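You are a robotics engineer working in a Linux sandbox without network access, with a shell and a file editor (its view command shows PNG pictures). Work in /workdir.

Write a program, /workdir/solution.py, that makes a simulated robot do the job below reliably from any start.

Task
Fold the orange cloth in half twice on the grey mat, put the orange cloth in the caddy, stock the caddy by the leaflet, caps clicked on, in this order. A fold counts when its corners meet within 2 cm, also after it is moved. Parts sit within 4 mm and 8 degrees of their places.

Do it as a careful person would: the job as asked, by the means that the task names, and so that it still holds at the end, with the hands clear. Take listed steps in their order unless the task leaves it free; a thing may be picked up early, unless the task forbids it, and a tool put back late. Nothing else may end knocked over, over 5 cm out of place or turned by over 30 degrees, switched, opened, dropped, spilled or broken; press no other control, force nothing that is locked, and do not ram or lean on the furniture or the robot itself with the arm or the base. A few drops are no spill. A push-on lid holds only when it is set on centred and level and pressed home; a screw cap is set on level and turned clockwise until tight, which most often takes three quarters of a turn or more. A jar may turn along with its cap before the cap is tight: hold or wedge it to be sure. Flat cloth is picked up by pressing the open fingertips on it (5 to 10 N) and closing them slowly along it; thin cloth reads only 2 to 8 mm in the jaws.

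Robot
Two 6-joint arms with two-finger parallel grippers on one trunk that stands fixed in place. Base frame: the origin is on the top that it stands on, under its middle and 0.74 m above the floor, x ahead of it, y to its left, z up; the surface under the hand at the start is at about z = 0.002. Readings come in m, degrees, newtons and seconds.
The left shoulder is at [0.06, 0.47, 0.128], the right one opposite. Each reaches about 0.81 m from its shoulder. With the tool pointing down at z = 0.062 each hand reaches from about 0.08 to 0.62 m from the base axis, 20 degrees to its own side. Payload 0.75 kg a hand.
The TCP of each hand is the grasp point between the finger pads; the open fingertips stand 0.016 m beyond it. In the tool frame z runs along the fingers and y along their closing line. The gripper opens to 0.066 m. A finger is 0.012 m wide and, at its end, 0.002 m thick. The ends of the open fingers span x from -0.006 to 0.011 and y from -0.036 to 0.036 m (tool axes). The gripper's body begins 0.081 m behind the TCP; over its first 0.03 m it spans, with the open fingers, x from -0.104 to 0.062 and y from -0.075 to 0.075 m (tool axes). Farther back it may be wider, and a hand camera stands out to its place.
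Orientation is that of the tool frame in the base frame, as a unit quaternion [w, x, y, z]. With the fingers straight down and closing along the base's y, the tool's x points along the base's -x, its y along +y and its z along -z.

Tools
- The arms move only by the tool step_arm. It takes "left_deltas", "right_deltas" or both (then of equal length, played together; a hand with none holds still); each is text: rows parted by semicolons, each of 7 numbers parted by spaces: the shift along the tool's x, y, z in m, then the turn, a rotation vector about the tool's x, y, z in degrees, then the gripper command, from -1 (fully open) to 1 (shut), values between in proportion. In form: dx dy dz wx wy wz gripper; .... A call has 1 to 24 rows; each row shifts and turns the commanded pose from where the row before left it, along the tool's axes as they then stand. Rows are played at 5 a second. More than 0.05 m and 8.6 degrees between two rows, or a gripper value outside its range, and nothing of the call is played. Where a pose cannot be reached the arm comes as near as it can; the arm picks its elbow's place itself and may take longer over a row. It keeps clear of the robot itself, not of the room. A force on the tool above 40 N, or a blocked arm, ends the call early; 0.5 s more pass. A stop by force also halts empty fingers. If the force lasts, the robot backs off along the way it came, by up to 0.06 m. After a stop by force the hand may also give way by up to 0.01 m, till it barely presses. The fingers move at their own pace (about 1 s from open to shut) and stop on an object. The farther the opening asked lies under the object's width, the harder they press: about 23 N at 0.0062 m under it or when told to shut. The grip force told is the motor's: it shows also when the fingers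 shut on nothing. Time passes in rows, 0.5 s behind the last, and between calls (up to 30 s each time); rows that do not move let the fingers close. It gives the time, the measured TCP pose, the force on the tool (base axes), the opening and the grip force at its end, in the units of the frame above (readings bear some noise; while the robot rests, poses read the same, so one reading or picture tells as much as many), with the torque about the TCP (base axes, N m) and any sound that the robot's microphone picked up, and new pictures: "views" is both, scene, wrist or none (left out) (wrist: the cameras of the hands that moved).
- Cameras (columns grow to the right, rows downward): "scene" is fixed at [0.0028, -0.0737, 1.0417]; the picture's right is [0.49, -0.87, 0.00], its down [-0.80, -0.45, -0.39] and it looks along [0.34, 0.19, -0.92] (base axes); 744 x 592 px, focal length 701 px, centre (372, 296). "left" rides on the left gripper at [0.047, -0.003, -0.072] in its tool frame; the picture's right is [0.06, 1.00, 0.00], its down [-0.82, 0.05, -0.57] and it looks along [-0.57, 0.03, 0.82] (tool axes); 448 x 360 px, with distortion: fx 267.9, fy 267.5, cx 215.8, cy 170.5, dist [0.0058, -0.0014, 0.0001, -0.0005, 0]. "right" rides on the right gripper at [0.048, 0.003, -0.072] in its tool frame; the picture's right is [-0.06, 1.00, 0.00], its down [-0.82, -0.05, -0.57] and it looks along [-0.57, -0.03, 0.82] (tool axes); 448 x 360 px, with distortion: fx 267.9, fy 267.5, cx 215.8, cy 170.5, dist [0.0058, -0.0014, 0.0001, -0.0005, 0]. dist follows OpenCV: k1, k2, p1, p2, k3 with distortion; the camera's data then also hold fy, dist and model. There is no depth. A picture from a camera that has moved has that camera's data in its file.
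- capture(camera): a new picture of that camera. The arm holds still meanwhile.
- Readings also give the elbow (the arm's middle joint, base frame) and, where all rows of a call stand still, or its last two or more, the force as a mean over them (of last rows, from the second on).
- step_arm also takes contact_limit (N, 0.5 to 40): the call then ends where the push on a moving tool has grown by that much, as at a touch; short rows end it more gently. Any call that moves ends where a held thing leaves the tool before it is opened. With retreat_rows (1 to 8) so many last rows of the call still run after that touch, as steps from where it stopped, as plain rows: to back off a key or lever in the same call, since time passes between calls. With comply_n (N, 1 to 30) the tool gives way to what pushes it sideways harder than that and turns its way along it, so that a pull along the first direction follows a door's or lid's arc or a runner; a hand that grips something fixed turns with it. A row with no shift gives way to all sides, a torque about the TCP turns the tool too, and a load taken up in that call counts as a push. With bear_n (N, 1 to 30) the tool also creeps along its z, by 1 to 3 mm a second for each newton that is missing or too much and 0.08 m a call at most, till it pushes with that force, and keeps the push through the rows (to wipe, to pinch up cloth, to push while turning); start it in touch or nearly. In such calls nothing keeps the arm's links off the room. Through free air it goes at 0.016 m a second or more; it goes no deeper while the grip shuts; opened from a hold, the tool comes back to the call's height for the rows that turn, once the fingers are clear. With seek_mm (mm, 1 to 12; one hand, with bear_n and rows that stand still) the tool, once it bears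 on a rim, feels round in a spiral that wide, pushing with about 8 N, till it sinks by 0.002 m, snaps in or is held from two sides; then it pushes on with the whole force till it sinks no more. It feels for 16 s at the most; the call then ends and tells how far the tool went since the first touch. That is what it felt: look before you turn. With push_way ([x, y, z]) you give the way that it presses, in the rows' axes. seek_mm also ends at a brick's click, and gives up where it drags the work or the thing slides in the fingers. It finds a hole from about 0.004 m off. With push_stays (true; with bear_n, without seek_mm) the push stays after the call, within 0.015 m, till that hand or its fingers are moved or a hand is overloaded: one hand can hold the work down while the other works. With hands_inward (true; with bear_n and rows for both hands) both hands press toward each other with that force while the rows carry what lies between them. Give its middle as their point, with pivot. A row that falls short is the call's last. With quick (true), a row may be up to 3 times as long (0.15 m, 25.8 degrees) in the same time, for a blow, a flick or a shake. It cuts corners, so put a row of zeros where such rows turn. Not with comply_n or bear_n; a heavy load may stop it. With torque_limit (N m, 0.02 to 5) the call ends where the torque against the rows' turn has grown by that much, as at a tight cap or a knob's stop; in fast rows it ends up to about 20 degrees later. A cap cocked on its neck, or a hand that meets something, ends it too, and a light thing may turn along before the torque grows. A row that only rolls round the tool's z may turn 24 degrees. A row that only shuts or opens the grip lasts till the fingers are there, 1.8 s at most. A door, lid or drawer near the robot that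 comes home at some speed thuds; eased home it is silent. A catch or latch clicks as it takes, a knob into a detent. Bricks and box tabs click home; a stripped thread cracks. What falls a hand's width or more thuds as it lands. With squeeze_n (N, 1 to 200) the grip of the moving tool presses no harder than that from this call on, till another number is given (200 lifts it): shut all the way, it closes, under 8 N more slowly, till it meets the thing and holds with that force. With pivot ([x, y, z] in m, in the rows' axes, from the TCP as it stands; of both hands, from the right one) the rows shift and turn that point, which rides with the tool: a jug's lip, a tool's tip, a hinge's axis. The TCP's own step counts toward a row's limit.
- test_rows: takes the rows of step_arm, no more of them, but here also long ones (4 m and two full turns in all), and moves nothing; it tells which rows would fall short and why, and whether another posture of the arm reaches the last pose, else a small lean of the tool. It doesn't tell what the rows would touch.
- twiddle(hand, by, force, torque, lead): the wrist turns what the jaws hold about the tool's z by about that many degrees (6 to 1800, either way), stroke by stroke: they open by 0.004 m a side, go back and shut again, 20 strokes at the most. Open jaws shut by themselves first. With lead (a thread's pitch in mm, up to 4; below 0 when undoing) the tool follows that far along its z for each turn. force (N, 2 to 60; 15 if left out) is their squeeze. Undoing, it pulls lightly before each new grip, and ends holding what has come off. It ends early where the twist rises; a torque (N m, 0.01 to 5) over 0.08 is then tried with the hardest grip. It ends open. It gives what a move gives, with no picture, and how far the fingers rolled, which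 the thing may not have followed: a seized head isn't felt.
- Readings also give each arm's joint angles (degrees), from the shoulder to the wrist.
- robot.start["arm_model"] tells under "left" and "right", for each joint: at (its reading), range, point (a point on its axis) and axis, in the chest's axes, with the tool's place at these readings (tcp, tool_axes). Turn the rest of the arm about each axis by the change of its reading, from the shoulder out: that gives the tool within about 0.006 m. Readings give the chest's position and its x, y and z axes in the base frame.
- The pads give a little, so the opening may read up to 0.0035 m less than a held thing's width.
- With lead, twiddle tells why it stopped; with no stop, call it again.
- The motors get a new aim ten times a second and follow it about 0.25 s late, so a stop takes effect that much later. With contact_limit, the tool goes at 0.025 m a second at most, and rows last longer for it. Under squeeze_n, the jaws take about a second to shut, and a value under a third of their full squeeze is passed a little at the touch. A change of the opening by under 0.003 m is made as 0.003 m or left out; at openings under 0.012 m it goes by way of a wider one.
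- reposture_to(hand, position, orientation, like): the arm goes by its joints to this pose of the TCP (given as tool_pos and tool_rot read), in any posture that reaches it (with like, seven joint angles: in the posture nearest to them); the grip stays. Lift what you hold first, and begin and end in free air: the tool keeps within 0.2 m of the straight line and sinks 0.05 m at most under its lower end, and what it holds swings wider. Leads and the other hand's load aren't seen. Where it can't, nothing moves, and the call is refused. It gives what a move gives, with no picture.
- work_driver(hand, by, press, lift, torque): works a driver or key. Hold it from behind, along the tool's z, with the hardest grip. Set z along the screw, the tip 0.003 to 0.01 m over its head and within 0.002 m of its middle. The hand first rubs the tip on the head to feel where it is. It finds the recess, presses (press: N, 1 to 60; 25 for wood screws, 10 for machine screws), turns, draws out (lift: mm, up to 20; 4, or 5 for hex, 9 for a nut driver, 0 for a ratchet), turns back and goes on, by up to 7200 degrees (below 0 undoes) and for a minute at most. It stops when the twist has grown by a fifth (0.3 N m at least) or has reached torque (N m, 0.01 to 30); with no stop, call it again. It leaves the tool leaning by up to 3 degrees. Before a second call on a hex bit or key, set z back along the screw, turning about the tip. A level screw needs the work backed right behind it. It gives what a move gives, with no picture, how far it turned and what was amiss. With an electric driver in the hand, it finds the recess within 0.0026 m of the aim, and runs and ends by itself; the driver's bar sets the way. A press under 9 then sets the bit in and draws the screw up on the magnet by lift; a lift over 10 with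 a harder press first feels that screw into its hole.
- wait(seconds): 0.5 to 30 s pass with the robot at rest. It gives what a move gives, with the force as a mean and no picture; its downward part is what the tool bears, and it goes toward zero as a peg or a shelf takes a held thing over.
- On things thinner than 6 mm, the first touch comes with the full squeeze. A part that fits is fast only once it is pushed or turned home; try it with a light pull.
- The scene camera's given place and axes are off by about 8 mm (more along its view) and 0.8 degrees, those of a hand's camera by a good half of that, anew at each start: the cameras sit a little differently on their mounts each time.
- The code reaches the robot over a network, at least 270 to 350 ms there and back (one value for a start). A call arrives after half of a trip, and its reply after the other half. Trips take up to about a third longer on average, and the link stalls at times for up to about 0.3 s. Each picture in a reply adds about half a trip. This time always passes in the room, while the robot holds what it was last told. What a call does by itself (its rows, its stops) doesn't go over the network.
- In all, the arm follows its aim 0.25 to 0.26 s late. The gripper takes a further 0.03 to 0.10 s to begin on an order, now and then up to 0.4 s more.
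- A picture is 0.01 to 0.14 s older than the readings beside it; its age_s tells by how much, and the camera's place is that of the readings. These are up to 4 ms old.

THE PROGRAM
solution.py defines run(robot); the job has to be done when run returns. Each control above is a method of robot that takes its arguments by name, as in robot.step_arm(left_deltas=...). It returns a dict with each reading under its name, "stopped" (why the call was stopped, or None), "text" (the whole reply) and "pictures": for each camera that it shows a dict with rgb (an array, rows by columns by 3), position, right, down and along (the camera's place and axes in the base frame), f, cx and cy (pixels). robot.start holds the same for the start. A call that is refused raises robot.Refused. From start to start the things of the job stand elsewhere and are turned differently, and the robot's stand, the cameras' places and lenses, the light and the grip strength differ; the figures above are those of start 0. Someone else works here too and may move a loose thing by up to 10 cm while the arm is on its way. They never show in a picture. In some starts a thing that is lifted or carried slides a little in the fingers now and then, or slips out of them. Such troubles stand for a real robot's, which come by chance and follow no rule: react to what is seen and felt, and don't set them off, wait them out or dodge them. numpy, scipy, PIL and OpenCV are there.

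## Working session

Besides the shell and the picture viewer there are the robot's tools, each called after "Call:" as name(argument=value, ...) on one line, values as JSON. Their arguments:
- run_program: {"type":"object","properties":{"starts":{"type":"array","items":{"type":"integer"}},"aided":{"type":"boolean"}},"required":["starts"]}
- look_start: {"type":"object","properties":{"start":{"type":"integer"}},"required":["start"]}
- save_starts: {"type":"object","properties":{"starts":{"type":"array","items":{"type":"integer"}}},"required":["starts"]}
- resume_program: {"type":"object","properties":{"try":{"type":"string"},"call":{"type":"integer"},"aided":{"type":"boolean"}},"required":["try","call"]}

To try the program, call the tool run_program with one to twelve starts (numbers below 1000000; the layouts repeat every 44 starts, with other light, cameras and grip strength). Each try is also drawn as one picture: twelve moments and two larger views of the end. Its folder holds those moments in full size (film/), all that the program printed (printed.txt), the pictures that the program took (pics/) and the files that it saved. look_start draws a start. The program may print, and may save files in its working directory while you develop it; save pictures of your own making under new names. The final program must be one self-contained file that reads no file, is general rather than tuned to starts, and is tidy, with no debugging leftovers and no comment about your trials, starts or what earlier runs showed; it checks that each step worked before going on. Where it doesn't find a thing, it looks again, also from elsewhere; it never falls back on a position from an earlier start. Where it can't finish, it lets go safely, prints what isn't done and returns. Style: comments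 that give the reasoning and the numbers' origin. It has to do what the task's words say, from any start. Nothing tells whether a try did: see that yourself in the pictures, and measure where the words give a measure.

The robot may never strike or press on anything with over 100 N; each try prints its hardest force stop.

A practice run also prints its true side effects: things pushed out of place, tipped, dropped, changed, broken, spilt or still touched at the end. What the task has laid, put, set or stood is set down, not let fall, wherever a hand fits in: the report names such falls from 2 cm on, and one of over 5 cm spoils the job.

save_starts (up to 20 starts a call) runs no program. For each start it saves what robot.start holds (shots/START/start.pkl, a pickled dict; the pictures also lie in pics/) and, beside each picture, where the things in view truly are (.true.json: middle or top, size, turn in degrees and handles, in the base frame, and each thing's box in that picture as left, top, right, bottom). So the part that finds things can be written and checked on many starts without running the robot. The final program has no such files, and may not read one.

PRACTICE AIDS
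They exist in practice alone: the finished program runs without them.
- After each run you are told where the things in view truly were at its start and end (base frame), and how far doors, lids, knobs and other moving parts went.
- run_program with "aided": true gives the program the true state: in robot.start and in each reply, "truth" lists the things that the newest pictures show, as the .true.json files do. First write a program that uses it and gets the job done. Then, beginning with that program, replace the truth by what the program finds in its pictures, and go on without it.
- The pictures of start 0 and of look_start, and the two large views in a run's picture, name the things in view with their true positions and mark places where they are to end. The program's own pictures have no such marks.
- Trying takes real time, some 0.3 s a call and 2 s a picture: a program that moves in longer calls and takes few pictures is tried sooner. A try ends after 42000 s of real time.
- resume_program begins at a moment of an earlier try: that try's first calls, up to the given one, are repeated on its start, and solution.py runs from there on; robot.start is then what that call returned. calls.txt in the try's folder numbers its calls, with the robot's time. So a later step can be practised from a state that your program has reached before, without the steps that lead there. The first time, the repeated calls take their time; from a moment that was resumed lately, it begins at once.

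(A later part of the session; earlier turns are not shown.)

```bash
cd /workdir; cat src/g_fold.py
```

```text
# ---------------------------------------------------------------------------------------------
# Spreading and folding
# ---------------------------------------------------------------------------------------------

def spread(arms, room, sheet, handled):
    """Hang the cloth by two neighbouring corners and lay it out, so that it trails as it lay.

    Gives the way that it was laid, 1 for ahead and -1 for back, or 0 if no such corners are in reach.
    handled: where the last tries pinched it or left its held corners; others are tried first.
    """
    options = []
    for doubt, ends in sheet.hems():
        for (left, right), way in zip(itertools.permutations(ends), (-1, 1)):
            turn = abs(wrap(heading(left[0] - right[0]) - 90))
            again = [sum(norm(corner - p) < 0.03 for p in handled) for corner, _, _ in ends]
            if turn < 100:
                options.append((doubt + turn / 10 + 30 * sum(again) + 150 * min(again), way, {"left": left, "right": right}))
    for doubt, way, corners in sorted((option for option in options if option[0] < 330), key=lambda option: option[0])[:6]:
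        # The hem is held a little taut, and laid 0.02 beyond its place, which the tug takes back.
        ends = {side: work_place(room.world) + [way * (SIDE / 2 + 0.02), sign * (SIDE / 2 - 0.007), 0]
                for side, sign in zip(SHOULDER, (1, -1))}
        choices = {side: corner_choices(at_height(p, CLOTH_Z), along, across) for side, (p, along, across) in corners.items()}
        turns = {side: wrap(along - corners[side][1]) for side, along in zip(SHOULDER, (-90, 90))}
        plan = plan_laying(room, choices, PINCH, ends, turns, 90 - 90 * way, glide(SIDE - 0.03, 0.04))
        if plan:
            dbg_pair(doubt, corners, way)  #DBG
            if take(arms, sheet, plan[0], PINCH):
                lay(arms, plan, 0.034)
                handled[:] = ends.values()
            else:
                handled += [corner for corner, _, _ in corners.values()]
            return way
    return 0


def toss(arms, room, sheet, count):
    """Hang the cloth by one point and draw it out over the mat, which turns other corners up.

    Each time another point and another way are tried first. The left hand, which alone reaches into
    the caddy, gets only half as far across the mat.
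    """
    points = [sheet.rim[k] + toward(inward) * 0.03 for _, k, inward in sheet.peaks()[:4]] + [sheet.middle]
    for (side, share), way, p in itertools.product((("right", 1), ("left", 0.5)), np.roll([-60, 70, -90, 40], -count),
                                                   np.roll(points, -count, 0)):
        choices = [(0, at_height(p, CLOTH_Z), (yaw, lean, 0)) for yaw in range(-180, 180, 20) for lean in LEANS]
        end = work_place(room.world) + toward(way) * (SIDE * share - 0.15)
        stops = [(back * share, z) for back, z in glide(SIDE, 0)]
        plan = plan_laying(room, {side: choices}, PINCH, {side: end}, {side: 0}, way, stops)
        if plan:
            dbg("## toss", side)  #DBG
            travel(arms, PARKED)
            if take(arms, sheet, plan[0], PINCH):
                lay(arms, plan, 0.034)
            return
    raise Trouble("the cloth lies out of reach")


def tug(arms, room, sheet, way):
    """Draw the cloth by two corners ahead (way 1) or back (-1); that unrolls the hem which trails.

    Shut fingertips do it by friction, as a pinch would roll another hem. They also go apart till
    the hem between them is taut. Says whether the corners are in reach.
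    """
    frame = sheet.taut().frame(0)
    outward = {"left": 90 - 45 * way, "right": 45 * way - 90}
    corners = {side: sheet.nearest(frame[k] + toward(outward[side]) * 0.02)
               for side, k in zip(SHOULDER, (0, 3) if way > 0 else (1, 2))}
    across = corners["left"] - corners["right"]
    # Friction bends the soft arms toward each other, by 0.016 on the way out and 0.002 on the way back.
    apart = unit(across) * (np.clip(SIDE + 0.005 - norm(across), 0, 0.03) + (0.016 if way > 0 else 0.002)) / 2
    stance = best_stance(room, {side: [(0, at_height(p - toward(outward[side]) * 0.016, CLOTH_Z), (yaw, lean, 0))
                                       for yaw in range(0, 360, 20) for lean in LEANS]
                                for side, p in corners.items()}, 0, (0, 0.05))
    dbg_plan([stance])  #DBG
    if stance and come_down(arms, sheet, stance, 0):
        # The stroke takes them 0.02 past the work place, which keeps them short of the parts.
        ahead = work_place(room.world)[0] - np.mean([p[0] for p in corners.values()])
        stroke = np.clip(SIDE / 2 + 0.02 + way * ahead, 0.025, 0.065)
        tracks = arms.track({side: [shifted(arms, side, toward(0) * way * stroke + apart * sign)]
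                             for side, sign in zip(SHOULDER, (1, -1))}, 0.008)
        arms.play({side: [(arms.joints(side), 0)] * 4 + track + track[-1:] for side, track in tracks.items()}, bear_n=4)
        rise(arms, stance)
    return bool(stance)


def untuck(arms, room, sheet):
    """Roll out a small corner that stays tucked under: it sticks to the mat when the cloth on it is rubbed inward.

    Gives the way that it was rubbed, as spread() does, so that the next tug takes the wave out.
    """
    frame, gaps = sheet.taut().frame(0), sheet.taut().shape(0)[1]
    corner = frame[gaps.argmax()]
    inward = unit(frame.mean(0) - corner)
    tip = at_height(corner + inward * (gaps.max() + 0.007), CLOTH_Z)
    stance = best_stance(room, {"right": [(0, tip, (yaw, lean, 0)) for yaw in range(0, 360, 20) for lean in LEANS]}, 0, (0, 0.05))
    dbg("## untuck", round(gaps.max() * 1e3), bool(stance))  #DBG
    if stance and come_down(arms, sheet, stance, 0):
        for force in (5, 8):
            rub(arms, "right", stance["right"], 0, force, inward * 0.025)
    return np.sign(inward[0])


def strip_places(world):
    """Frames where the strip may be laid, the best first.

    Both hands have to reach its far end, so it lies as far left as it may: on the mat, and with
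    room for a hand's open finger between its crease and the caddy.
    """
    mat = world.pose("mat")[0]
    edge = mat[1] + MAT_HALF[0] - 0.006
    for way, less in sorted(itertools.product((84, 78, 90, 72, 96), np.arange(0, 0.06, 0.008)),
                            key=lambda option: abs(option[0] - 83) + 400 * option[1]):
        length, width = toward(way - 90) * SIDE, toward(way) * (SIDE / 2 + 0.005)
        frame = np.array([width, 0 * width, length, length + width])
        ahead = mat[0] - MAT_HALF[1] + 0.016 - frame[:, 0].min()
        left = min(edge - frame[:, 1].max(), min(0.015, caddy_side(world) - 0.068) - frame[3, 1])
        yield frame + [ahead, left - less, MAT_TOP]


def fold_first(arms, room, sheet):
    """Both ends of the crease to be are pinched, so that the cloth hangs doubled, and it is laid down so."""
    frame = sheet.taut().frame(0)
    # The near half comes to lie on top, and would come out 0.006 too long if pinched at the middle.
    points = {side: (frame[near] + frame[far]) / 2 + unit(frame[near] - frame[far]) * less
              for side, near, far, less in (("left", 1, 0, 0.0035), ("right", 2, 3, 0.002))}
    choices = {}
    for side, other in itertools.permutations(points):
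        inward = heading(points[other] - points[side])
        edge = sheet.edge(points[side] + toward(inward) * 0.05, inward + 180)
        choices[side] = edge_choices(at_height(edge, CLOTH_Z), inward)
    line = choices["left"][0][1] - choices["right"][0][1]
    for strip in strip_places(room.world):
        along, across = strip_axes(strip)
        if not all(plan_second(room, strip + [0.004, off, 0]) for off in (0.006, -0.006)):
            continue
        turn = wrap(heading(along) - heading(line))
        middle = (strip[0] + strip[3]) / 2 - across * 0.015     # the crease falls beyond the fingers
        ends = {side: middle + sign * along * norm(line) / 2 for side, sign in zip(SHOULDER, (1, -1))}
        plan = plan_laying(room, choices, PINCH, ends, dict.fromkeys(SHOULDER, turn), heading(across), glide(SIDE / 2, 0.05))
        if plan:
            dbg("## way", round(heading(across)), (strip[[0, 3], :2] * 1e3).round().astype(int).tolist())  #DBG
            if take(arms, sheet, plan[0], PINCH, at_hems=True):
                lay(arms, plan)
            return
    raise Trouble("there is no room to fold the cloth")


# The hands stop short of the near end by as much cloth as lies in and round their fingers.
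SHORT = {"left": 0.048, "right": 0.034}
WALL_INSET = 0.009      # the wall's foot lies inside the diagonal by about the radius of its bend
CLAMP = 0.06            # jaws wide enough to come down on both sides of a wall that sags
CLAMP_Z = 0.016         # low enough to catch the lower layer, and clear of the two that stay on the mat


def strip_axes(frame):
    """Along the strip toward the robot, and across it from the hems to the crease."""
    near_crease, near_hems, far_hems, far_crease = frame
    return unit(near_hems - far_hems + near_crease - far_crease), unit(near_crease - near_hems + far_crease - far_hems)


def inner_finger(place):
    """Where the left hand's nip holds the upper layer."""
    tip, (yaw, _, _) = place
    return tip + toward(yaw - 90) * NIP / 2


def plan_page(room, frame, nipped):
    """Routes on which the hands turn the strip's far half over like a page, or None.

    The right one banks, so that what it holds is nearly turned over, and the left one tilts away
    from it as the parts leave room. The stops follow an arc whose radius is half the strip's length.
    """
    def usable(side, pose):
        return reachable(side, *pose) and room.clearance(pose, 0.04) > 0.012

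    def beside(other, back, z, ahead):
        tip = at_height(frame[0] - across * 0.012 - along * (back + (inner_finger(nipped) - frame[3]) @ along - 0.01), z)
        ahead += max(0, nipped[1][1] - 30)    # righted by more, the hand would curl the flap's end back
        tilts = sorted(itertools.product(range(0, 41, 8), range(2, 45, 8)), key=lambda t: t[0] + abs(t[1] - 35))
        poses = (tip_pose(tip, (heading(-along), ahead - less, -tilt)) for less, tilt in tilts)
        return next((pose for pose in poses if usable("left", pose) and hands_gap({"left": pose, "right": other}) > 0.012), None)

    along, across = strip_axes(frame)
    for bank, lean in ((40, 0), (36, 5), (30, 10)):
        right = [tip_pose(at_height(frame[1] + across * 0.013 - along * back, z), (heading(across), lean + more, -bank * share))
                 for back, z, more, share in ((0.21, 0.06, 28, -0.25), (0.16, 0.088, 24, 0), (0.115, 0.085, 18, 0.35),
                                              (0.07, 0.055, 6, 0.85), (SHORT["right"] + 0.005, 0.03, 0, 1),
                                              (SHORT["right"], 0.016, 0, 1))]
        if all(usable("right", pose) for pose in right):
            left = [beside(other, *stop) for other, stop in zip(right, (
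                (0.185, 0.074, 15), (0.15, 0.083, 8), (0.11, 0.08, 0), (0.07, 0.054, -4),
                (SHORT["left"] + 0.005, 0.031, -5), (SHORT["left"], 0.02, -5)))]
            if all(left):
                return {"left": left, "right": right}
    return None


def clamp_angles(frame):
    """The right hand's angles at the wall, or None. Each degree off the diagonal gains it 0.002 of reach."""
    diagonal = unit(sum(strip_axes(frame)))
    options = ((heading(diagonal) - off, 35, 10) for off in (0, 3, 6, 9, 12))
    return next((angles for angles in options
                 if reachable("right", *tip_pose(frame[2] + diagonal * 0.03, angles), margin=3)), None)


def plan_second(room, frame):
    """The left hand's stance at the far end of the crease, and the routes of plan_page(); or None."""
    along, across = strip_axes(frame)
    # The crease is a loop about 0.01 high, which the views from the hems' side show 0.004 too far out.
    choices = [(2 * off + 1000 * inset + 2 * abs(bank - 15), frame[3] + along * inset - across * 0.004, (heading(-along) - off, lean, -bank))
               for inset in (0.014, 0.022) for off in (0, 10, 20, 30) for lean in range(0, 46, 5) for bank in (0, 5, 10, 15)]
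    stance = best_stance(room, {"left": choices}, NIP, (0, 0.05))
    page = stance and clamp_angles(frame) and plan_page(room, frame, stance["left"])
    dbg_second(stance, page)  #DBG
    return page and (stance, page)


def wall_route(frame, stance, turned):
    """The left hand's arc about the diagonal from the far hems' corner, till the cloth stands upright."""
    along, across = strip_axes(frame)
    diagonal, outward = unit(along + across), unit(across - along)
    tip = inner_finger(stance) + along * 0.005
    foot = frame[2] + diagonal * ((tip - frame[2]) @ diagonal) - outward * WALL_INSET
    radius = (tip - foot) @ outward - 0.008     # the cloth bends round rather than sharply
    route = [tip_pose(at_height(tip, 0.018), stance[1])]
    for angle, (_, R) in zip(np.radians(np.linspace(25, 89, 5)), between("left", route[0], turned, np.linspace(0.2, 1, 5))):
        route.append((foot + radius * (outward * np.cos(angle) + UP * np.sin(angle)) - R @ TIP, R))
    return route


def clamp_wall(arms, frame):
    """Lower the right hand's jaws round the wall near its foot, and shut them. Says whether they hold two layers.

    They bank, so that the outer finger gets under a lower layer that has hardly risen, and the
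    inner one stays off what lies on the mat, which it would drag along.
    """
    along, across = strip_axes(frame)
    diagonal, foot = unit(along + across), frame[2] + unit(along - across) * WALL_INSET
    for inset in (0.03, 0.038):     # farther along the diagonal, the wall is higher
        outside, stance = ({"right": (foot + diagonal * way, clamp_angles(frame))} for way in (0.006, inset))
        arms.jaws["right"] = CLAMP
        arms.move("right", drawn_in("right", raised(outside, 0.07)["right"], 28), rest=1)
        arms.move("right", raised(stance, CLAMP_Z + 0.014)["right"], step=0.01, rest=1)
        arms.settle(raised(stance, CLAMP_Z + 0.008), 0.002, 2)
        arms.move("right", raised(stance, CLAMP_Z)["right"], rest=1)
        dbg_snap(arms, "down"); dbg_rel(arms, "down")  #DBG
        shut_shifting(arms, "right", unit(along - across) * 0.007)
        dbg("pinch", arms.opening("left"), arms.opening("right")); dbg_rel(arms, "shut")  #DBG
        if arms.opening("right") > TWO_LAYERS:
            return True
        arms.set_jaws({"right": CLAMP}, rows=2)
    rise(arms, ["right"], 0.15)
    return False


def fold_second(arms, room, sheet):
    """A pinch takes only the layer on top. So the left hand lifts the far end by the crease, till it
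    stands like a wall along a diagonal; there the right hand can take both layers by their faces."""
    frame = sheet.frame(FOLD_WAY) + UP * MAT_TOP
    along, across = strip_axes(frame)
    dbg_rel(arms, "start", heading(across))  #DBG
    plan = plan_second(room, frame)
    if not plan:
        raise Trouble("the strip lies out of reach")
    stance, page = plan
    dbg_plan([stance])  #DBG
    arms.jaws["right"] = CLAMP
    travel(arms, {"right": aloft("right", tip_pose(frame[2], (heading(along + across), 35, 0)))})
    if not come_down(arms, sheet, stance, NIP, 0.007):
        return
    dbg_more(arms, "astride", "left")  #DBG
    if not nip(arms, "left", toward(stance["left"][1][0] - 90)):
        return let_go(arms, stance)
    dbg_more(arms, "nipped", "left")  #DBG
    wall = wall_route(frame, stance["left"], page["left"][0])
    arms.move("left", wall[0], rest=1)
    arms.move("left", *wall[1:], step=0.01, rest=1)
    dbg_more(arms, "wall", "left")  #DBG
    if not (holds_cloth(arms, "left") and clamp_wall(arms, frame)):
        arms.move("left", *wall[-2::-1], step=0.01)
        return let_go(arms, stance)
    arms.move_all({side: route[:-1] for side, route in page.items()}, step=0.012, rest=1)
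    arms.move_all({side: route[-1:] for side, route in page.items()}, step=0.006, rest=1)
    dbg_rel(arms, "low"); dbg_snap(arms, "low"); dbg("pinch", [arms.opening(s) for s in SHOULDER], arms.tip("right")[2].round(4))  #DBG

    dbg_more(arms, "low", "left")  #DBG
    # Half-open jaws would drag the flap along. They open wide, with the lower finger staying where it is.
    arms.set_jaws({"left": NIP, "right": 0.012})
    track = arms.track({"right": [shifted(arms, "right", unit(UP - along) * 0.013)]}, 0.0045)["right"]
    arms.play({"right": [(joints, opening) for (joints, _), opening in zip(track + track[-1:], np.linspace(0.012, 0.04, len(track) + 1))]})
    dbg_more(arms, "o40", "left")  #DBG
    routes = {"left": [shifted(arms, "left", UP * z) for z in (0.02, 0.05, 0.12)],
              "right": [shifted(arms, "right", along * way + UP * z) for way, z in ((0.03, 0), (0.035, 0.03), (0.02, 0.06))]}
    if MORE[0]:  #DBG
        for k in range(2): arms.move_all({s: r[k:k + 1] for s, r in routes.items()}, step=0.01); dbg_more(arms, "up", "left")  #DBG
        routes = {s: r[2:] for s, r in routes.items()}  #DBG
    arms.move_all(routes, step=0.01)
    dbg_rel(arms, "laid")  #DBG
    square_up(arms, room, sheet.edge(frame[1] + across * 0.02 - along * 0.03, heading(along)) - across * 0.02, along, across)


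def end_edges(view, corner, along, across):
    """How far the outline and the top layer lie back from the strip's near corner, beside the hems.

    Seen aslant from that end, a layer's edge is a step from the shade under it to its lit top. The
    top layer's is the farthest, and lies about 0.012 high; the outline lies 0.005 high.
    """
    inward, back = np.arange(-0.02, 0.04, 0.001), np.arange(-0.022, 0.045, 0.0005)
    pixels = view.pixels(at_height(corner, 0.012) + inward[:, None, None] * across - back[:, None] * along)
    cloth = ndimage.binary_fill_holes(sample(view.orange(), pixels, 0, False) > 0)
    rows = np.argmax(cloth[:, back > 0.02].mean(1) > 0.9) + np.arange(5, 20)
    if rows[-1] >= len(inward):
        raise Trouble("the second fold has no corner")
    light, cloth, pixels = ndimage.gaussian_filter(sample(view.light, pixels), (1, 0.5))[rows], cloth[rows], pixels[rows]
    steps = (light[:, 3:] - light[:, :-3] > 0.18) & cloth[:, 3:]
    outline = np.median((corner - view.on_plane(pixels[np.arange(len(rows)), cloth.argmax(1)], 0.005)) @ along)
    return outline, max(outline, np.median(np.where(steps, back[:-3], -np.inf).max(1)))


def square_up(arms, room, corner, along, across):
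    """Pat the flap's corner down, and draw the flap on till its two layers lie evenly about those under it.

    Letting go scatters it by 0.006, and cloth can only be pulled; that is why it was laid short.
    """
    travel(arms, {"left": PARKED["left"]})
    rub(arms, "right", (corner + unit(across - along) * 0.018, (heading(across - along), 0, 0)), 0.016, 5)
    dbg_rel(arms, "patted")  #DBG
    poses = (looking_at(corner + (across - along) * 0.009, heading(-along) + turn, 10, 0.045) for turn in (0, 15, 30, 45))
    pose = next((pose for pose in poses if reachable("right", *pose) and room.clearance(pose, FULL_OPENING) > 0.012), None)
    if not pose:
        raise Trouble("the second fold cannot be seen")
    for strokes_left in range(4, -1, -1):
        arms.jaws["right"] = FULL_OPENING
        outline, top = end_edges(*arms.look({"right": pose}), corner, along, across)
        lack = (outline + top) / 2 - 0.003
        dbg("pinch edges %.1f %.1f" % (outline * 1e3, top * 1e3)); dbg_snap(arms, "edges")  #DBG
        if lack < 0.001 or not strokes_left:
            break
        # The soft arm's first 0.003 go into taking up the friction.
        place = corner + across * 0.026 - along * (top + 0.022), (heading(across) - 45, 0, 0)
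        rub(arms, "right", place, 0, 2, along * (1.3 * lack + 0.003))
        dbg_rel(arms, "stroked")  #DBG
    if top - outline > 0.019:
        raise Trouble("the corners of the second fold do not meet")


FURROWS = 700       # a smooth packet shows up to 500 square mm of dark lines, a tangled one 800 and more


def flaws(sheet, way, length, width):
    """How far the sides are off a rectangle's, and how far its corners lie off the outline."""
    sides, gaps = sheet.shape(way)
    return sides - [length, width, length, width], gaps


def is_flat(sheet, slack=0.005, nick=0.0):
    # The bridged outline reads 0.005 large, and its corners lie up to 0.006 beyond the cloth's.
    sides, gaps = flaws(sheet.taut(), 0, SIDE + 0.005, SIDE + 0.005)
    return sheet.area > 0.99 - 2 * slack and max(*np.abs(sides), *gaps - nick) < 0.009 + slack


def is_strip(sheet):
    sides, gaps = flaws(sheet, FOLD_WAY, SIDE / 2 + 0.003, SIDE)
    # A wave in the hidden layer draws its end in; smooth strips taper by 0.011 at most.
    return (0.48 < sheet.area < 0.57 and np.abs(sides - [0, 0.004, 0, 0.004]).max() < 0.018 and gaps.max() < 0.017
            and abs(sides[0] - sides[2]) < 0.015)


def is_packet(sheet):
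    sides, gaps = flaws(sheet, FOLD_WAY, SIDE / 2, SIDE / 2)
    # A tangled flap draws the second crease in, and layers that lie askew leave a notch at the free corner.
    return (0.252 < sheet.area < 0.3 and np.abs(sides).max() < 0.022 and gaps.max() < 0.014 and gaps[1] < 0.011
            and sheet.furrows() < FURROWS)


def flatten(arms, room, count):
    """Spread and tug the cloth till it lies flat and square. Gives it as it then lies."""
    way, areas, handled, nicked = 0, [], [], itertools.cycle((False, True))
    for rounds in range(30):
        sheet = look_at_cloth(arms)
        dbg_look(arms, sheet, 0)  #DBG
        # Each spreading adds creases, so the demands ease as the rounds go by.
        if is_flat(sheet, min(0.0004 * rounds, 0.005)):
            return sheet
        # Tugs go to and fro, the first against the way it was laid, as long as two of them gain anything.
        areas.append(sheet.area)
        if way and sheet.area > 0.86 and (len(areas) < 4 or len(areas) < 6 and areas[-1] > areas[-3] + 0.015):
            way = -way
            if tug(arms, room, sheet, way):
                continue
        # A cut corner mostly comes out with one more spreading.
        stubborn = is_flat(sheet, nick=0.008) and next(nicked)
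        way, areas = untuck(arms, room, sheet) if stubborn else spread(arms, room, sheet, handled), []
        if not way:
            toss(arms, room, sheet, next(count))
    raise Trouble("the cloth could not be spread")


def is_stowed(sheet, world):
    """Whether it lies within the tray's walls, still smooth and about a quarter of the cloth in size."""
    beyond = np.abs(world.own("caddy", sheet.rim) - TRAY_MIDDLE)[:, :2] - TRAY_HALF
    dbg("beyond", beyond.max(0))  #DBG
    return beyond.max() < 0.02 and 0.19 < sheet.area < 0.31 and sheet.furrows() < FURROWS


DRAW_Z = 0.06       # the corner is drawn this high: over the tray's wall, with the rest still trailing


def stow(arms, room, sheet):
    """Draw the packet over the tray's wall by the corner where both creases meet.

    Hung up it would curl into a cone, in which the layers part; trailing low they keep together.
    It meets the wall corner first, so that its sides ride up, and swings in line inside the tray.
    """
    _, free, _, closed = sheet.frame(FOLD_WAY)
    trail, tray = heading(closed - free), room.world.point("caddy", TRAY_MIDDLE)
    inward = 90 + wrap(heading(room.world.pose("caddy")[1][:, 0]), 90)
    # The inner finger stands on four layers. Banked, the outer one still reaches the mat and takes them all.
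    # Turned off the diagonal, it takes a poorer hold but needs less room beside the caddy.
    choices = [(5 * abs(off), at_height(closed - toward(trail) * 0.018, MAT_TOP), (trail + off + 90 * flip, lean, 9 * flip))
               for flip in (1, -1) for off in (0, -9, -18, -27, -36) for lean in LEANS]
    stops = [at_height(closed - toward(trail) * 0.03, DRAW_Z)]
    # The path crosses the tray 8 degrees past its diagonal, as the packet lags, and ends in its far corner.
    stops += [at_height(tray + rot_z(inward - 37) @ [ahead, left, 0], z) for ahead, left, z in (
        (-0.13, 0, DRAW_Z), (-0.06, 0.003, DRAW_Z), (0, 0.006, 0.055), (0.045, 0.009, 0.04), (0.08, 0.011, 0.016))]
    for stance in good_stances(room, {"left": choices}, WIDE_NIP, (0, 0.05)):
        plan, lag = [stance], trail
        for before, tip in zip([stops[0], *stops], stops):
            # The wrist follows the packet, which swings in like a trailer on a bar of 0.12.
            step = at_height(tip - before, 0)
            lag += wrap(heading(step) - lag) * (1 - np.exp(-norm(step) / 0.12))
            plan.append(plan[-1] and carried(room, plan[-1], {"left": tip}, {"left": stance["left"][1][0] + lag - trail}))
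        dbg_plan(plan)  #DBG
        if plan[-1]:
            break
    else:
        raise Trouble("there is no way to draw the cloth into the caddy")
    travel(arms, {"right": PARKED["right"]})
    if come_down(arms, sheet, stance, WIDE_NIP, 0.009):
        yaw, _, bank = stance["left"][1]
        if nip(arms, "left", toward(yaw + 90 * np.sign(bank)), 5):
            dbg("pinch", arms.opening("left"))  #DBG
            for place in plan[1:]:
                arms.move("left", tip_pose(*place["left"]), step=0.01)
                dbg_trail(arms)  #DBG
        let_go(arms, stance)


def carry_out(arms, room, sheet, step, ready, done):
    """Take a step, again if it left the cloth as it was. Gives the cloth as it then lies."""
    for _ in range(3):
        step(arms, room, sheet)
        sheet = look_at_cloth(arms, step is stow)
        dbg_look(arms, sheet, [fold_first, fold_second, stow].index(step) + 1)  #DBG
        if done(sheet):
            return sheet
        if not ready(sheet):
            break
    raise Trouble("the cloth does not lie as it should")


def fold_and_stow(arms, room):
    """Each step starts from what a look finds; after a poor one the cloth is spread out again."""
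    count = itertools.count()
    for tries_left in range(4, -1, -1):
        sheet = flatten(arms, room, count)
        try:
            sheet = carry_out(arms, room, sheet, fold_first, is_flat, is_strip)
            sheet = carry_out(arms, room, sheet, fold_second, is_strip, is_packet)
            return carry_out(arms, room, sheet, stow, is_packet, lambda stowed: is_stowed(stowed, room.world))
        except Trouble as reason:
            dbg("## STOP", reason)  #DBG
            if not tries_left:
                raise
            toss(arms, room, look_at_cloth(arms), next(count))
```

```bash
cd /workdir; cat src/h_stock.py src/i_run.py
```

```text
# ---------------------------------------------------------------------------------------------
# Stocking the caddy
# ---------------------------------------------------------------------------------------------

HAND = "left"       # the parts and the caddy stand on its side
# The leaflet's steps after the cloth: (part, socket, what it goes on, its foot's height on that).
LEAFLET = (("bottle", 0, None, 0), ("blue cap", 0, "bottle", 0.072), ("blower", 1, None, 0),
           ("tube", 2, None, 0), ("black cap", 2, "tube", 0.068),
           ("pot", 3, None, 0), ("lid", 3, "pot", 0.036))
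PADS = np.array([0.0, 0.0, 0.009])    # where the pads meet a part, in the tool frame


class Mishap(Exception):
    """The hand has lost its part or has met something."""


def left_view(arms, room, load=None):
    """The hand's picture, with a note of where parts cover it."""
    view = arms.view(HAND)
    view.covered = covers(view, room, room.feet)
    if load:
        view.covered |= load.part.cover(view, load.pose(view.tool))
    view.covered = grow(view.covered, 3)
    return view


def left_views(arms, room, poses, load=None):
    views = []
    for pose in poses:
        travel(arms, {HAND: pose}, look=True)
        views.append(left_view(arms, room, load))
    return views


def note_parts(room, views, names):
    """Find these parts anew, the striking ones first."""
    for name in names:
        room.feet.pop(name, None)
    for name in (name for name in PARTS if name in names):
        foot = find_part(room, name, views)
        if foot is not None:
            room.feet[name] = foot


def find_loose(arms, room, views):
    """Find all loose parts in these views; for what stays missing, look from other sides."""
    loose = [name for name in PARTS if name not in room.stocked]
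    note_parts(room, views, loose)
    missing = [name for name in loose if name not in room.feet]
    if missing:
        views = views + left_views(arms, room, ELSEWHERE)
        note_parts(room, views, missing)
    dbg("found", {n: (f[:2] * 1e3).round().astype(int).tolist() for n, f in room.feet.items()})  #DBG
    return views


def look_round(arms, room):
    arms.jaws[HAND] = FULL_OPENING
    return find_loose(arms, room, seek_caddy(arms, room))


def seek_caddy(arms, room, load=None):
    views = []
    for poses in ([pair[HAND] for pair in SURVEY], ELSEWHERE):
        views += left_views(arms, room, poses, load)
        if caddy_in_place(room.world, views) or find_caddy(room.world, views):
            return views
    raise Trouble("the caddy was not found")


def best_yaw(room, tip, opening, skip, wanted=0):
    """The turn of the upright hand that leaves it most room, as far as that matters."""
    outward = heading(tip - SHOULDER[HAND])

    def cost(turn):
        poses = [tip_pose(at_height(tip, z), (outward + turn, 0, 0)) for z in (tip[2], SAFE_Z)]
        return (abs(turn - wanted) / 20 + 3000 * max(0, 0.02 - room.clearance(poses[0], opening, skip))
                + max(strain(HAND, pose) for pose in poses))
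    return outward + min(range(-150, 151, 10), key=cost)


def holds(arms, part):
    # The pads give by up to 0.0035 and the rubber bulb by some more.
    return arms.opening(HAND) > 2 * part.radius - 0.009


class Load:
    """A part in the fingers. own is its pose in the tool frame, with x toward the camera."""

    def __init__(self, arms, name, foot):
        self.arms, self.name, self.part, self.origin = arms, name, PARTS[name], foot
        p, R = arms.pose(HAND)
        self.own = R.T @ (foot - p) * [1, 0, 1], np.diag([1.0, -1.0, -1.0])
        self.grasped = self.own[0][0]

    def check(self):
        if not holds(self.arms, self.part):
            raise Mishap

    def pose(self, tool):
        return tool[0] + tool[1] @ self.own[0], tool[1] @ self.own[1]

    def height_over(self, place):
        return self.pose(self.arms.pose(HAND))[0][2] - place[2]

    def mend(self, tool, foot):
        """Take up where the foot was seen. The grasp explains 2 mm; for more it has swung on the pads."""
        own = (foot - tool[0]) @ tool[1]
        swing = own[0] - np.clip(own[0], self.grasped - 0.002, self.grasped + 0.002)
        self.own = own, rot_y(np.degrees(swing / (own - PADS)[2])) @ np.diag([1.0, -1.0, -1.0])

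    def tool_for(self, foot, yaw):
        """The tool pose that has the part upright with its foot here."""
        R = tool_rot(yaw)
        R = rot(np.degrees(np.cross(R @ self.own[1][:, 2], UP))) @ R
        return foot - R @ self.own[0], R


def descend(arms, pose, heights):
    """Down to the pose by stages. Each mends the last one's miss without turning a joint back."""
    return all(arms.move(HAND, (pose[0] + UP * h, pose[1]), step=0.012, rest=1) for h in heights)


def confirm(room, name, view):
    """The foot of a part as this view has it, if it stands about where it is expected, or None."""
    part, free, expected = PARTS[name], [unhidden(view, room, name)], room.parts()[name]
    pose = part.fit([view], upright(expected), STANDING, free)
    dbg("see", name, ((pose[0] - expected) * 1e3).round(1), np.round(part.likeness([view], pose, free)[0], 2)); dbg_part(view, [(name, pose)], "over " + name)  #DBG
    if part.likeness([view], pose, free)[0] > 0.4:
        return at_height(pose[0], expected[2])
    room.misses.append((name, expected))
    return None


def pick_up(arms, room, name):
    """Take hold of a standing part from above. Gives its Load, or None if it has to be sought."""
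    part = PARTS[name]
    opening = min(2 * part.radius + 0.018, FULL_OPENING)

    def over(height, back=0.0):
        return tip_pose(room.feet[name] - toward(yaw) * back + UP * height, (yaw, 0, 0))

    # Things get moved, so it and the tall parts round it are looked at before the hand goes down.
    yaw = best_yaw(room, room.feet[name] + UP * part.grip, opening, (name,))
    arms.jaws[HAND] = FULL_OPENING
    view, = left_views(arms, room, [over(0.18, 0.04)])
    for other in ("blower", "tube", "pot", "bottle"):
        found = find_part(room, other, [view]) if other in room.feet else None
        if found is not None and norm(found - room.feet[other]) > 0.015:
            return None
    found = confirm(room, name, view)
    if found is None:
        return None
    room.feet[name], arms.jaws[HAND] = found, opening
    if not arms.move(HAND, over(0.15), over(part.height + 0.012), look=True):
        return None
    found = confirm(room, name, arms.view(HAND))
    if found is None:
        return None
    room.feet[name] = found
    if not descend(arms, over(part.grip), (0.008, 0)):
        if "robot's body" in arms.reply["text"]:    # only a leaning hand fits in there
            arms.move(HAND, over(part.height + 0.012))
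            stand_up(arms, room, name, upright(room.feet.pop(name)))
        return None
    arms.set_jaws({HAND: 0}, look=True, squeeze_n=part.squeeze)
    load = Load(arms, name, found)
    dbg("grip", name, arms.opening(HAND), arms.reply["left_grasp_force"], (load.own[0] * 1e3).round(1)); dbg_held(arms, load)  #DBG
    if not holds(arms, part):
        arms.set_jaws({HAND: opening})
        room.misses.append((name, found))
        return None
    del room.feet[name]
    return load


def arc_middle(view, centre, radius, image):
    """The middle of a level circle, from the falling edge along its side toward the camera, or None."""
    outward = np.array([toward(heading(view.at - centre) + a) for a in range(-64, 65, 8)])
    for span in (7, 4, 3):
        points = centre + radius * outward
        i, found, _ = view.find_edges(points, np.cross(UP, outward), outward, image, span, 0.25)
        if len(i) < 11:
            return None
        beyond = norm(view.on_plane(found, centre[2]) - centre) - radius
        fit = least_squares(lambda shift: outward[i, :2] @ shift - beyond, [0, 0], loss="cauchy", f_scale=3e-4)
        centre = centre + [*fit.x, 0]
    return centre


def take_aim(arms, room, load, own, rim, skip, turn):
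    """Bring a part over its place. Gives that place as the arm has to aim at it and the hand's yaw."""
    world, part = room.world, load.part
    for _ in range(3):
        yaw = best_yaw(room, world.point("caddy", own) + UP * (part.grip + 0.008), 2 * part.radius + 0.01, skip, turn)
        p, R = load.tool_for(world.point("caddy", own), yaw)
        view, = left_views(arms, room, [(at_height(p, SAFE_Z), R)], load)
        load.check()
        if caddy_in_place(world, [view]):
            break
        seek_caddy(arms, room, load)
    else:
        raise Trouble("the caddy does not stay in its place")
    p, R = load.tool_for(world.point("caddy", own), yaw)
    arms.move(HAND, (at_height(p, SAFE_Z), R), (p + UP * (rim + 0.018), R), look=True)
    load.check()
    view = left_view(arms, room, load)
    caddy_in_place(world, [view], CLOSE)
    return view.for_arm(world.point("caddy", own)), yaw


def feel_about(arms, load, aim, yaw, count, pitch):
    """Tool poses for so many tries round the aim, each with the part lifted clear over it first.

    The play of a fit is finer than the arm's aim. The tries follow a sunflower's spiral.
    """
    for k in range(count):
        p, R = load.tool_for(aim + pitch * np.sqrt(k) * toward(137.5 * k), yaw)
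        height = load.height_over(aim)
        if k:
            arms.push(HAND, shifted(arms, HAND, UP * 0.005), rows=2)
        arms.move(HAND, (p + UP * (height + (0.003 if k else -0.002)), R), rest=1)
        load.check()
        yield p, R


def sink(arms, load, aim, pose, heights):
    """Lower a part by stages for as long as it follows, so that it meets a rim with a few N only."""
    for height in heights:
        way = load.height_over(aim) - height
        if way > 0.002:
            arms.push(HAND, (pose[0] + UP * height, pose[1]), rows=2 + int(way / 0.006))
            dbg_at(arms, load, aim)  #DBG
        if load.height_over(aim) > height + 0.0025:
            return False
    return True


def set_in(arms, room, load, socket, aim, yaw, pitch):
    """One try at lowering a part into its socket, which leaves it half a mm of play all round."""
    # Held a little away from the camera, the foot leaves a dark gap to the socket's rim that shows where both are.
    for back in (0.002, 0.005):
        p, R = load.tool_for(aim + toward(yaw) * back, yaw)
        arms.move(HAND, (p + UP * (SOCKET_DEPTH + 0.012), R), (p + UP * (SOCKET_DEPTH + 0.006), R), step=0.006, look=True)
        load.check()
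        view = arms.view(HAND)
        mouth, foot = room.world.point("caddy", SOCKETS[socket]), load.pose(view.tool)[0]
        level = np.exp(view.light)
        level /= np.median(level[view.teal()])
        seen = arc_middle(view, mouth, SOCKET_RADII[socket], -level), arc_middle(view, foot, load.part.profile[0, 1], level)
        dbg("gap", [None if a is None else ((a - b) @ R * 1e3)[:2].round(1).tolist() for a, b in zip(seen, (mouth, foot))]); dbg_held(arms, load, SOCKETS[socket])  #DBG
        if all(middle is not None for middle in seen):
            aim = view.for_arm(seen[0] - UP * SOCKET_DEPTH)
            load.mend(view.tool, seen[1])
            break
    for p, R in feel_about(arms, load, aim, yaw, 5, pitch):
        if sink(arms, load, aim, (p, R), SOCKET_DEPTH - np.array([0.003, 0.007])):
            arms.push(HAND, (p, R), 3)
            dbg_at(arms, load, aim, 3)  #DBG
            # A part that has slid down between the fingers meets the floor that much sooner.
            if load.height_over(aim) < 0.008:
                return True
    return False


def press_on(arms, load, aim, yaw, rim, pitch):
    """One try at pressing a cap home, which is heard as a snap."""
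    descend(arms, load.tool_for(aim, yaw), (rim + 0.009, rim + 0.003))
    snaps = arms.snaps
    for k, (p, R) in enumerate(feel_about(arms, load, aim, yaw, 10, pitch)):
        # Half a mm off, a cap stops on the neck's bead, 4 to 9 mm high; much force there would twist it.
        # One that has slid in the fingers only seems to stop there, so a fair push is tried now and then.
        if sink(arms, load, aim, (p, R), (max(rim - 0.005, 0.004), 0.004, 0)) or k % 3 == 2:
            for force in (8, 13, 18, 23, 28, 33):
                short = load.height_over(aim)
                if arms.snaps > snaps or (short > 0.003 and force > 18):
                    break
                arms.push(HAND, (p + UP * short, R), force, 2)
                dbg_at(arms, load, aim, force)  #DBG
        if arms.snaps > snaps:
            return True
    return False


def put_in(arms, room, load, socket, under, seat):
    """Set a part in its socket or press a cap on. Says whether it got home."""
    part = load.part
    own = SOCKETS[socket] + UP * (seat - SOCKET_DEPTH)
    rim = PARTS[under].height - seat if under else SOCKET_DEPTH
    for pitch, turn in ((0.0007, 0), (0.001, -50)):     # another posture has other errors
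        aim, yaw = take_aim(arms, room, load, own, rim, (under,), turn)
        if under:
            home = press_on(arms, load, aim, yaw, rim, pitch)
        else:
            home = set_in(arms, room, load, socket, aim, yaw, pitch)
        arms.push(HAND, arms.pose(HAND), rows=2)
        if home:
            arms.set_jaws({HAND: 2 * part.radius + 0.01}, rows=2)
            room.stocked[load.name] = own
        arms.move(HAND, shifted(arms, HAND, UP * (part.height - part.grip + 0.02)), step=0.012)
        if home:
            return True
    return False


def put_back(arms, room, load):
    """Stand a part where it came from. A new grasp mends whatever it did in the fingers."""
    part = load.part
    opening = min(2 * part.radius + 0.018, FULL_OPENING)
    p, R = load.tool_for(load.origin, best_yaw(room, load.origin + UP * part.grip, opening, ()))
    travel(arms, {HAND: (p + UP * 0.015, R)})
    sink(arms, load, load.origin, (p, R), (0.008, 0.003, -0.002))
    arms.set_jaws({HAND: opening}, rows=4)
    room.feet[load.name] = load.origin
    arms.move(HAND, shifted(arms, HAND, UP * (part.height - part.grip + 0.02)), step=0.012)


# The hand can't lie flat on the table, so it turns a part by leaning from one side to the other. At these
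# leans its camera and its housing stay 0.01 over the top; by the last 4 degrees a part rights itself.
TURN_LEANS = (48, -38)
HINGE = np.array([0.002, 0.0, 0.009])     # the point between the pads that it leans about


def hinged(point, yaw, lean):
    R = tool_rot(yaw, lean)
    return point - R @ HINGE, R


def turning_place(room, near):
    """A spot and a yaw where there is room to lean both ways with a part. It shows best on the wood."""
    hand = np.vstack([BODY_POINTS[::3], finger_points(FULL_OPENING)[::9]])

    def off_mat(spot):
        return (np.abs(room.world.own("mat", spot)[:2]) - MAT_HALF).max()

    def cost(choice):
        spot, yaw = choice
        poses = [hinged(spot + UP * 0.01, yaw, lean) for lean in np.linspace(*TURN_LEANS, 5)]
        leaps = np.abs(np.diff([inverse(HAND, *pose) for pose in poses], axis=0))
        if leaps.max() > 45 or not all(reachable(HAND, *pose, margin=12) for pose in poses):
            return np.inf
        clear = min(room.distance(p + hand @ R.T).min() for p, R in poses)
        roomy = min(clear, 0.04) + min(room.distance(spot[None])[0], 0.09)
        return 0.1 * norm(spot - near) + 0.2 * (off_mat(spot) < 0) - roomy if clear > 0.008 else np.inf

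    spots = [np.array([x, y, 0]) for x in np.arange(0.02, 0.5, 0.04) for y in np.arange(-0.08, 0.6, 0.04)]
    spots = [spot for spot in spots if room.on_table(spot) and room.on_table(spot + [0, 0.07, 0])
             and min(room.distance(spot[None])[0], abs(off_mat(spot))) > 0.035]
    choice = min(itertools.product(spots, range(0, 360, 30)), key=cost, default=None)
    if choice is None or cost(choice) == np.inf:
        raise Trouble("there is no room to stand a fallen part up")
    return choice


def stand_up(arms, room, name, pose):
    """Take a part to a roomy spot, and stand it up if it lies on its side or stands on its head. Gives that spot."""
    part, axis = PARTS[name], pose[1][:, 2]
    loose = min(2 * part.radius + 0.014, FULL_OPENING)
    on_end, on_side = max(part.middle, 0.009), part.radius      # heights of the grip
    if abs(axis[2]) < 0.7:
        heights, yaws = (on_side, on_end), (heading(-axis), heading(axis))
    else:
        heights, yaws = (on_end,) if axis[2] > 0 else (on_end, on_side, on_end), range(0, 360, 15)
    middle = at_height(pose[0] + axis * on_end, heights[0])

    def cost(angles):
        return (abs(angles[1]) / 2 + max(strain(HAND, hinged(middle + UP * h, *angles)) for h in (0, 0.05))
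                + 3000 * max(0, 0.01 - room.clearance(hinged(middle, *angles), loose)))

    yaw, lean = min(itertools.product(yaws, range(-30, 31, 10)), key=cost)
    if cost((yaw, lean)) > 150:
        raise Trouble(f"the {name} is where the hand can't take it")
    # Swinging the tips forward raises the end that points ahead.
    first, last = TURN_LEANS[::-1] if toward(yaw) @ axis > 0.5 else TURN_LEANS
    spot, spot_yaw = turning_place(room, at_height(middle, 0))
    dbg("stand", name, len(heights), int(yaw), lean, first, spot, spot_yaw)  #DBG

    def at(height, lean):
        return hinged(spot + UP * height, spot_yaw, lean)

    def expect(done):
        if not done:
            arms.set_jaws({HAND: loose}, rows=2)
            raise Mishap

    def grip():
        expect(arms.set_jaws({HAND: 0}, squeeze_n=part.squeeze) and holds(arms, part))

    def set_down(height, lean):
        expect(descend(arms, at(height + 0.002, lean), (0.008, 0)) and holds(arms, part))
        arms.set_jaws({HAND: loose}, rows=4)

    arms.jaws[HAND] = loose
    expect(travel(arms, {HAND: hinged(middle + UP * 0.045, yaw, lean)}))
    expect(arms.move(HAND, hinged(middle, yaw, lean), step=0.005, rest=1, contact_limit=20))
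    grip()
    expect(travel(arms, {HAND: at(heights[0] + 0.03, lean)}))
    set_down(heights[0], lean)
    for before, after in itertools.pairwise(heights):
        # The loosened fingers keep it from rolling away while they go round it.
        expect(arms.move(HAND, *(at(before + 0.001, angle) for angle in np.linspace(lean, first, 9)[1:]), rest=1))
        grip()
        clear = np.hypot(on_end, on_side) + 0.012
        expect(arms.move(HAND, *(at(clear, angle) for angle in np.linspace(first, last, 9)), step=0.012))
        set_down(after, last)
        lean = last
    arms.move(HAND, shifted(arms, HAND, UP * (part.height - on_end + 0.03)), step=0.012)
    return spot


def look_closely(arms, room, place, turn):
    """Views from up to four sides, with the fingertips over all that is tall."""
    arms.jaws[HAND] = FULL_OPENING
    poses = check_poses(HAND, place + UP * 0.015, turn + np.array([-135, -45, 45, 135]), (-10,) * 4, 0.18)
    return left_views(arms, room, poses or check_poses(HAND, place, (-20, 20), (15, 15), 0.18))


def recover(arms, room, name, views, near, turn):
    """Find a part that may have fallen near this place, and leave it standing on its foot."""
    part = PARTS[name]
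    room.feet.pop(name, None)
    pose = find_fallen(room, name, views, near)[1]
    place = pose and at_height(pose[0] + pose[1][:, 2] * part.middle, 0)
    for _ in range(3 if pose else 0):      # which end of a lying cap is open shows only once it stands
        score, pose = find_fallen(room, name, look_closely(arms, room, place, turn), place, [place])
        dbg("fallen", name, place, round(score, 2), pose and pose[1][:, 2], dbg_truth(SH[name]))  #DBG
        if score < 0.15 * room.trust(name, place):
            break
        if pose[1][2, 2] > 0.7:
            room.feet[name] = at_height(pose[0], 0)
            return
        place, views = stand_up(arms, room, name, pose), []
    note_parts(room, views, [name])


def stock(arms, room, name, place):
    dbg_tag(name); dbg_save("pre" + name.replace(" ", ""), arms, feet=room.feet, stocked=room.stocked)  #DBG
    near, may_have_fallen = room.world.point("caddy", SOCKETS[0]), False
    for attempt in range(6):
        load = None
        try:
            if attempt or name not in room.feet:
                views = look_round(arms, room)
            if may_have_fallen or attempt > 1:
                recover(arms, room, name, views, at_height(near, 0), 30 * (attempt % 3 - 1))
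            if name not in room.feet:
                continue
            load = pick_up(arms, room, name)
            if load and put_in(arms, room, load, *place):
                dbg_result(arms, room, name)  #DBG
                return
            if load:
                put_back(arms, room, load)
        except Mishap:
            pass
        except Exception:
            if load:
                put_back(arms, room, load)
            raise
        near, may_have_fallen = arms.tip(HAND), bool(load)
        dbg_lost(arms, name, load)  #DBG
    raise Trouble(f"the {name} is not in its place")
# ---------------------------------------------------------------------------------------------
# The job
# ---------------------------------------------------------------------------------------------

def withdraw(arms):
    """Open both hands, which hold nothing aloft, and take them clear."""
    arms.set_jaws({side: max(0.026, min(arms.opening(side) + 0.012, FULL_OPENING)) for side in SHOULDER}, rows=2)
    travel(arms, PARKED)


def run(robot):
    arms = Arms(robot, World())
    room, to_do = Room(arms.world), ["cloth", *(step[0] for step in LEAFLET)]
    try:
        views = survey(arms)
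        dbg_save("survey", arms)  #DBG
        find_loose(arms, room, [view for view in views if view.side == HAND][:len(SURVEY)])
        fold_and_stow(arms, room)
        to_do.remove("cloth")
        look_round(arms, room)
        for name, *place in LEAFLET:
            stock(arms, room, name, place)
            to_do.remove(name)
    except Exception as reason:     # whatever it is, the hands still have to let go and get clear
        dbg(traceback.format_exc())  #DBG
        print(f"Not done: {', '.join(to_do)} ({reason}).")
    withdraw(arms)
```

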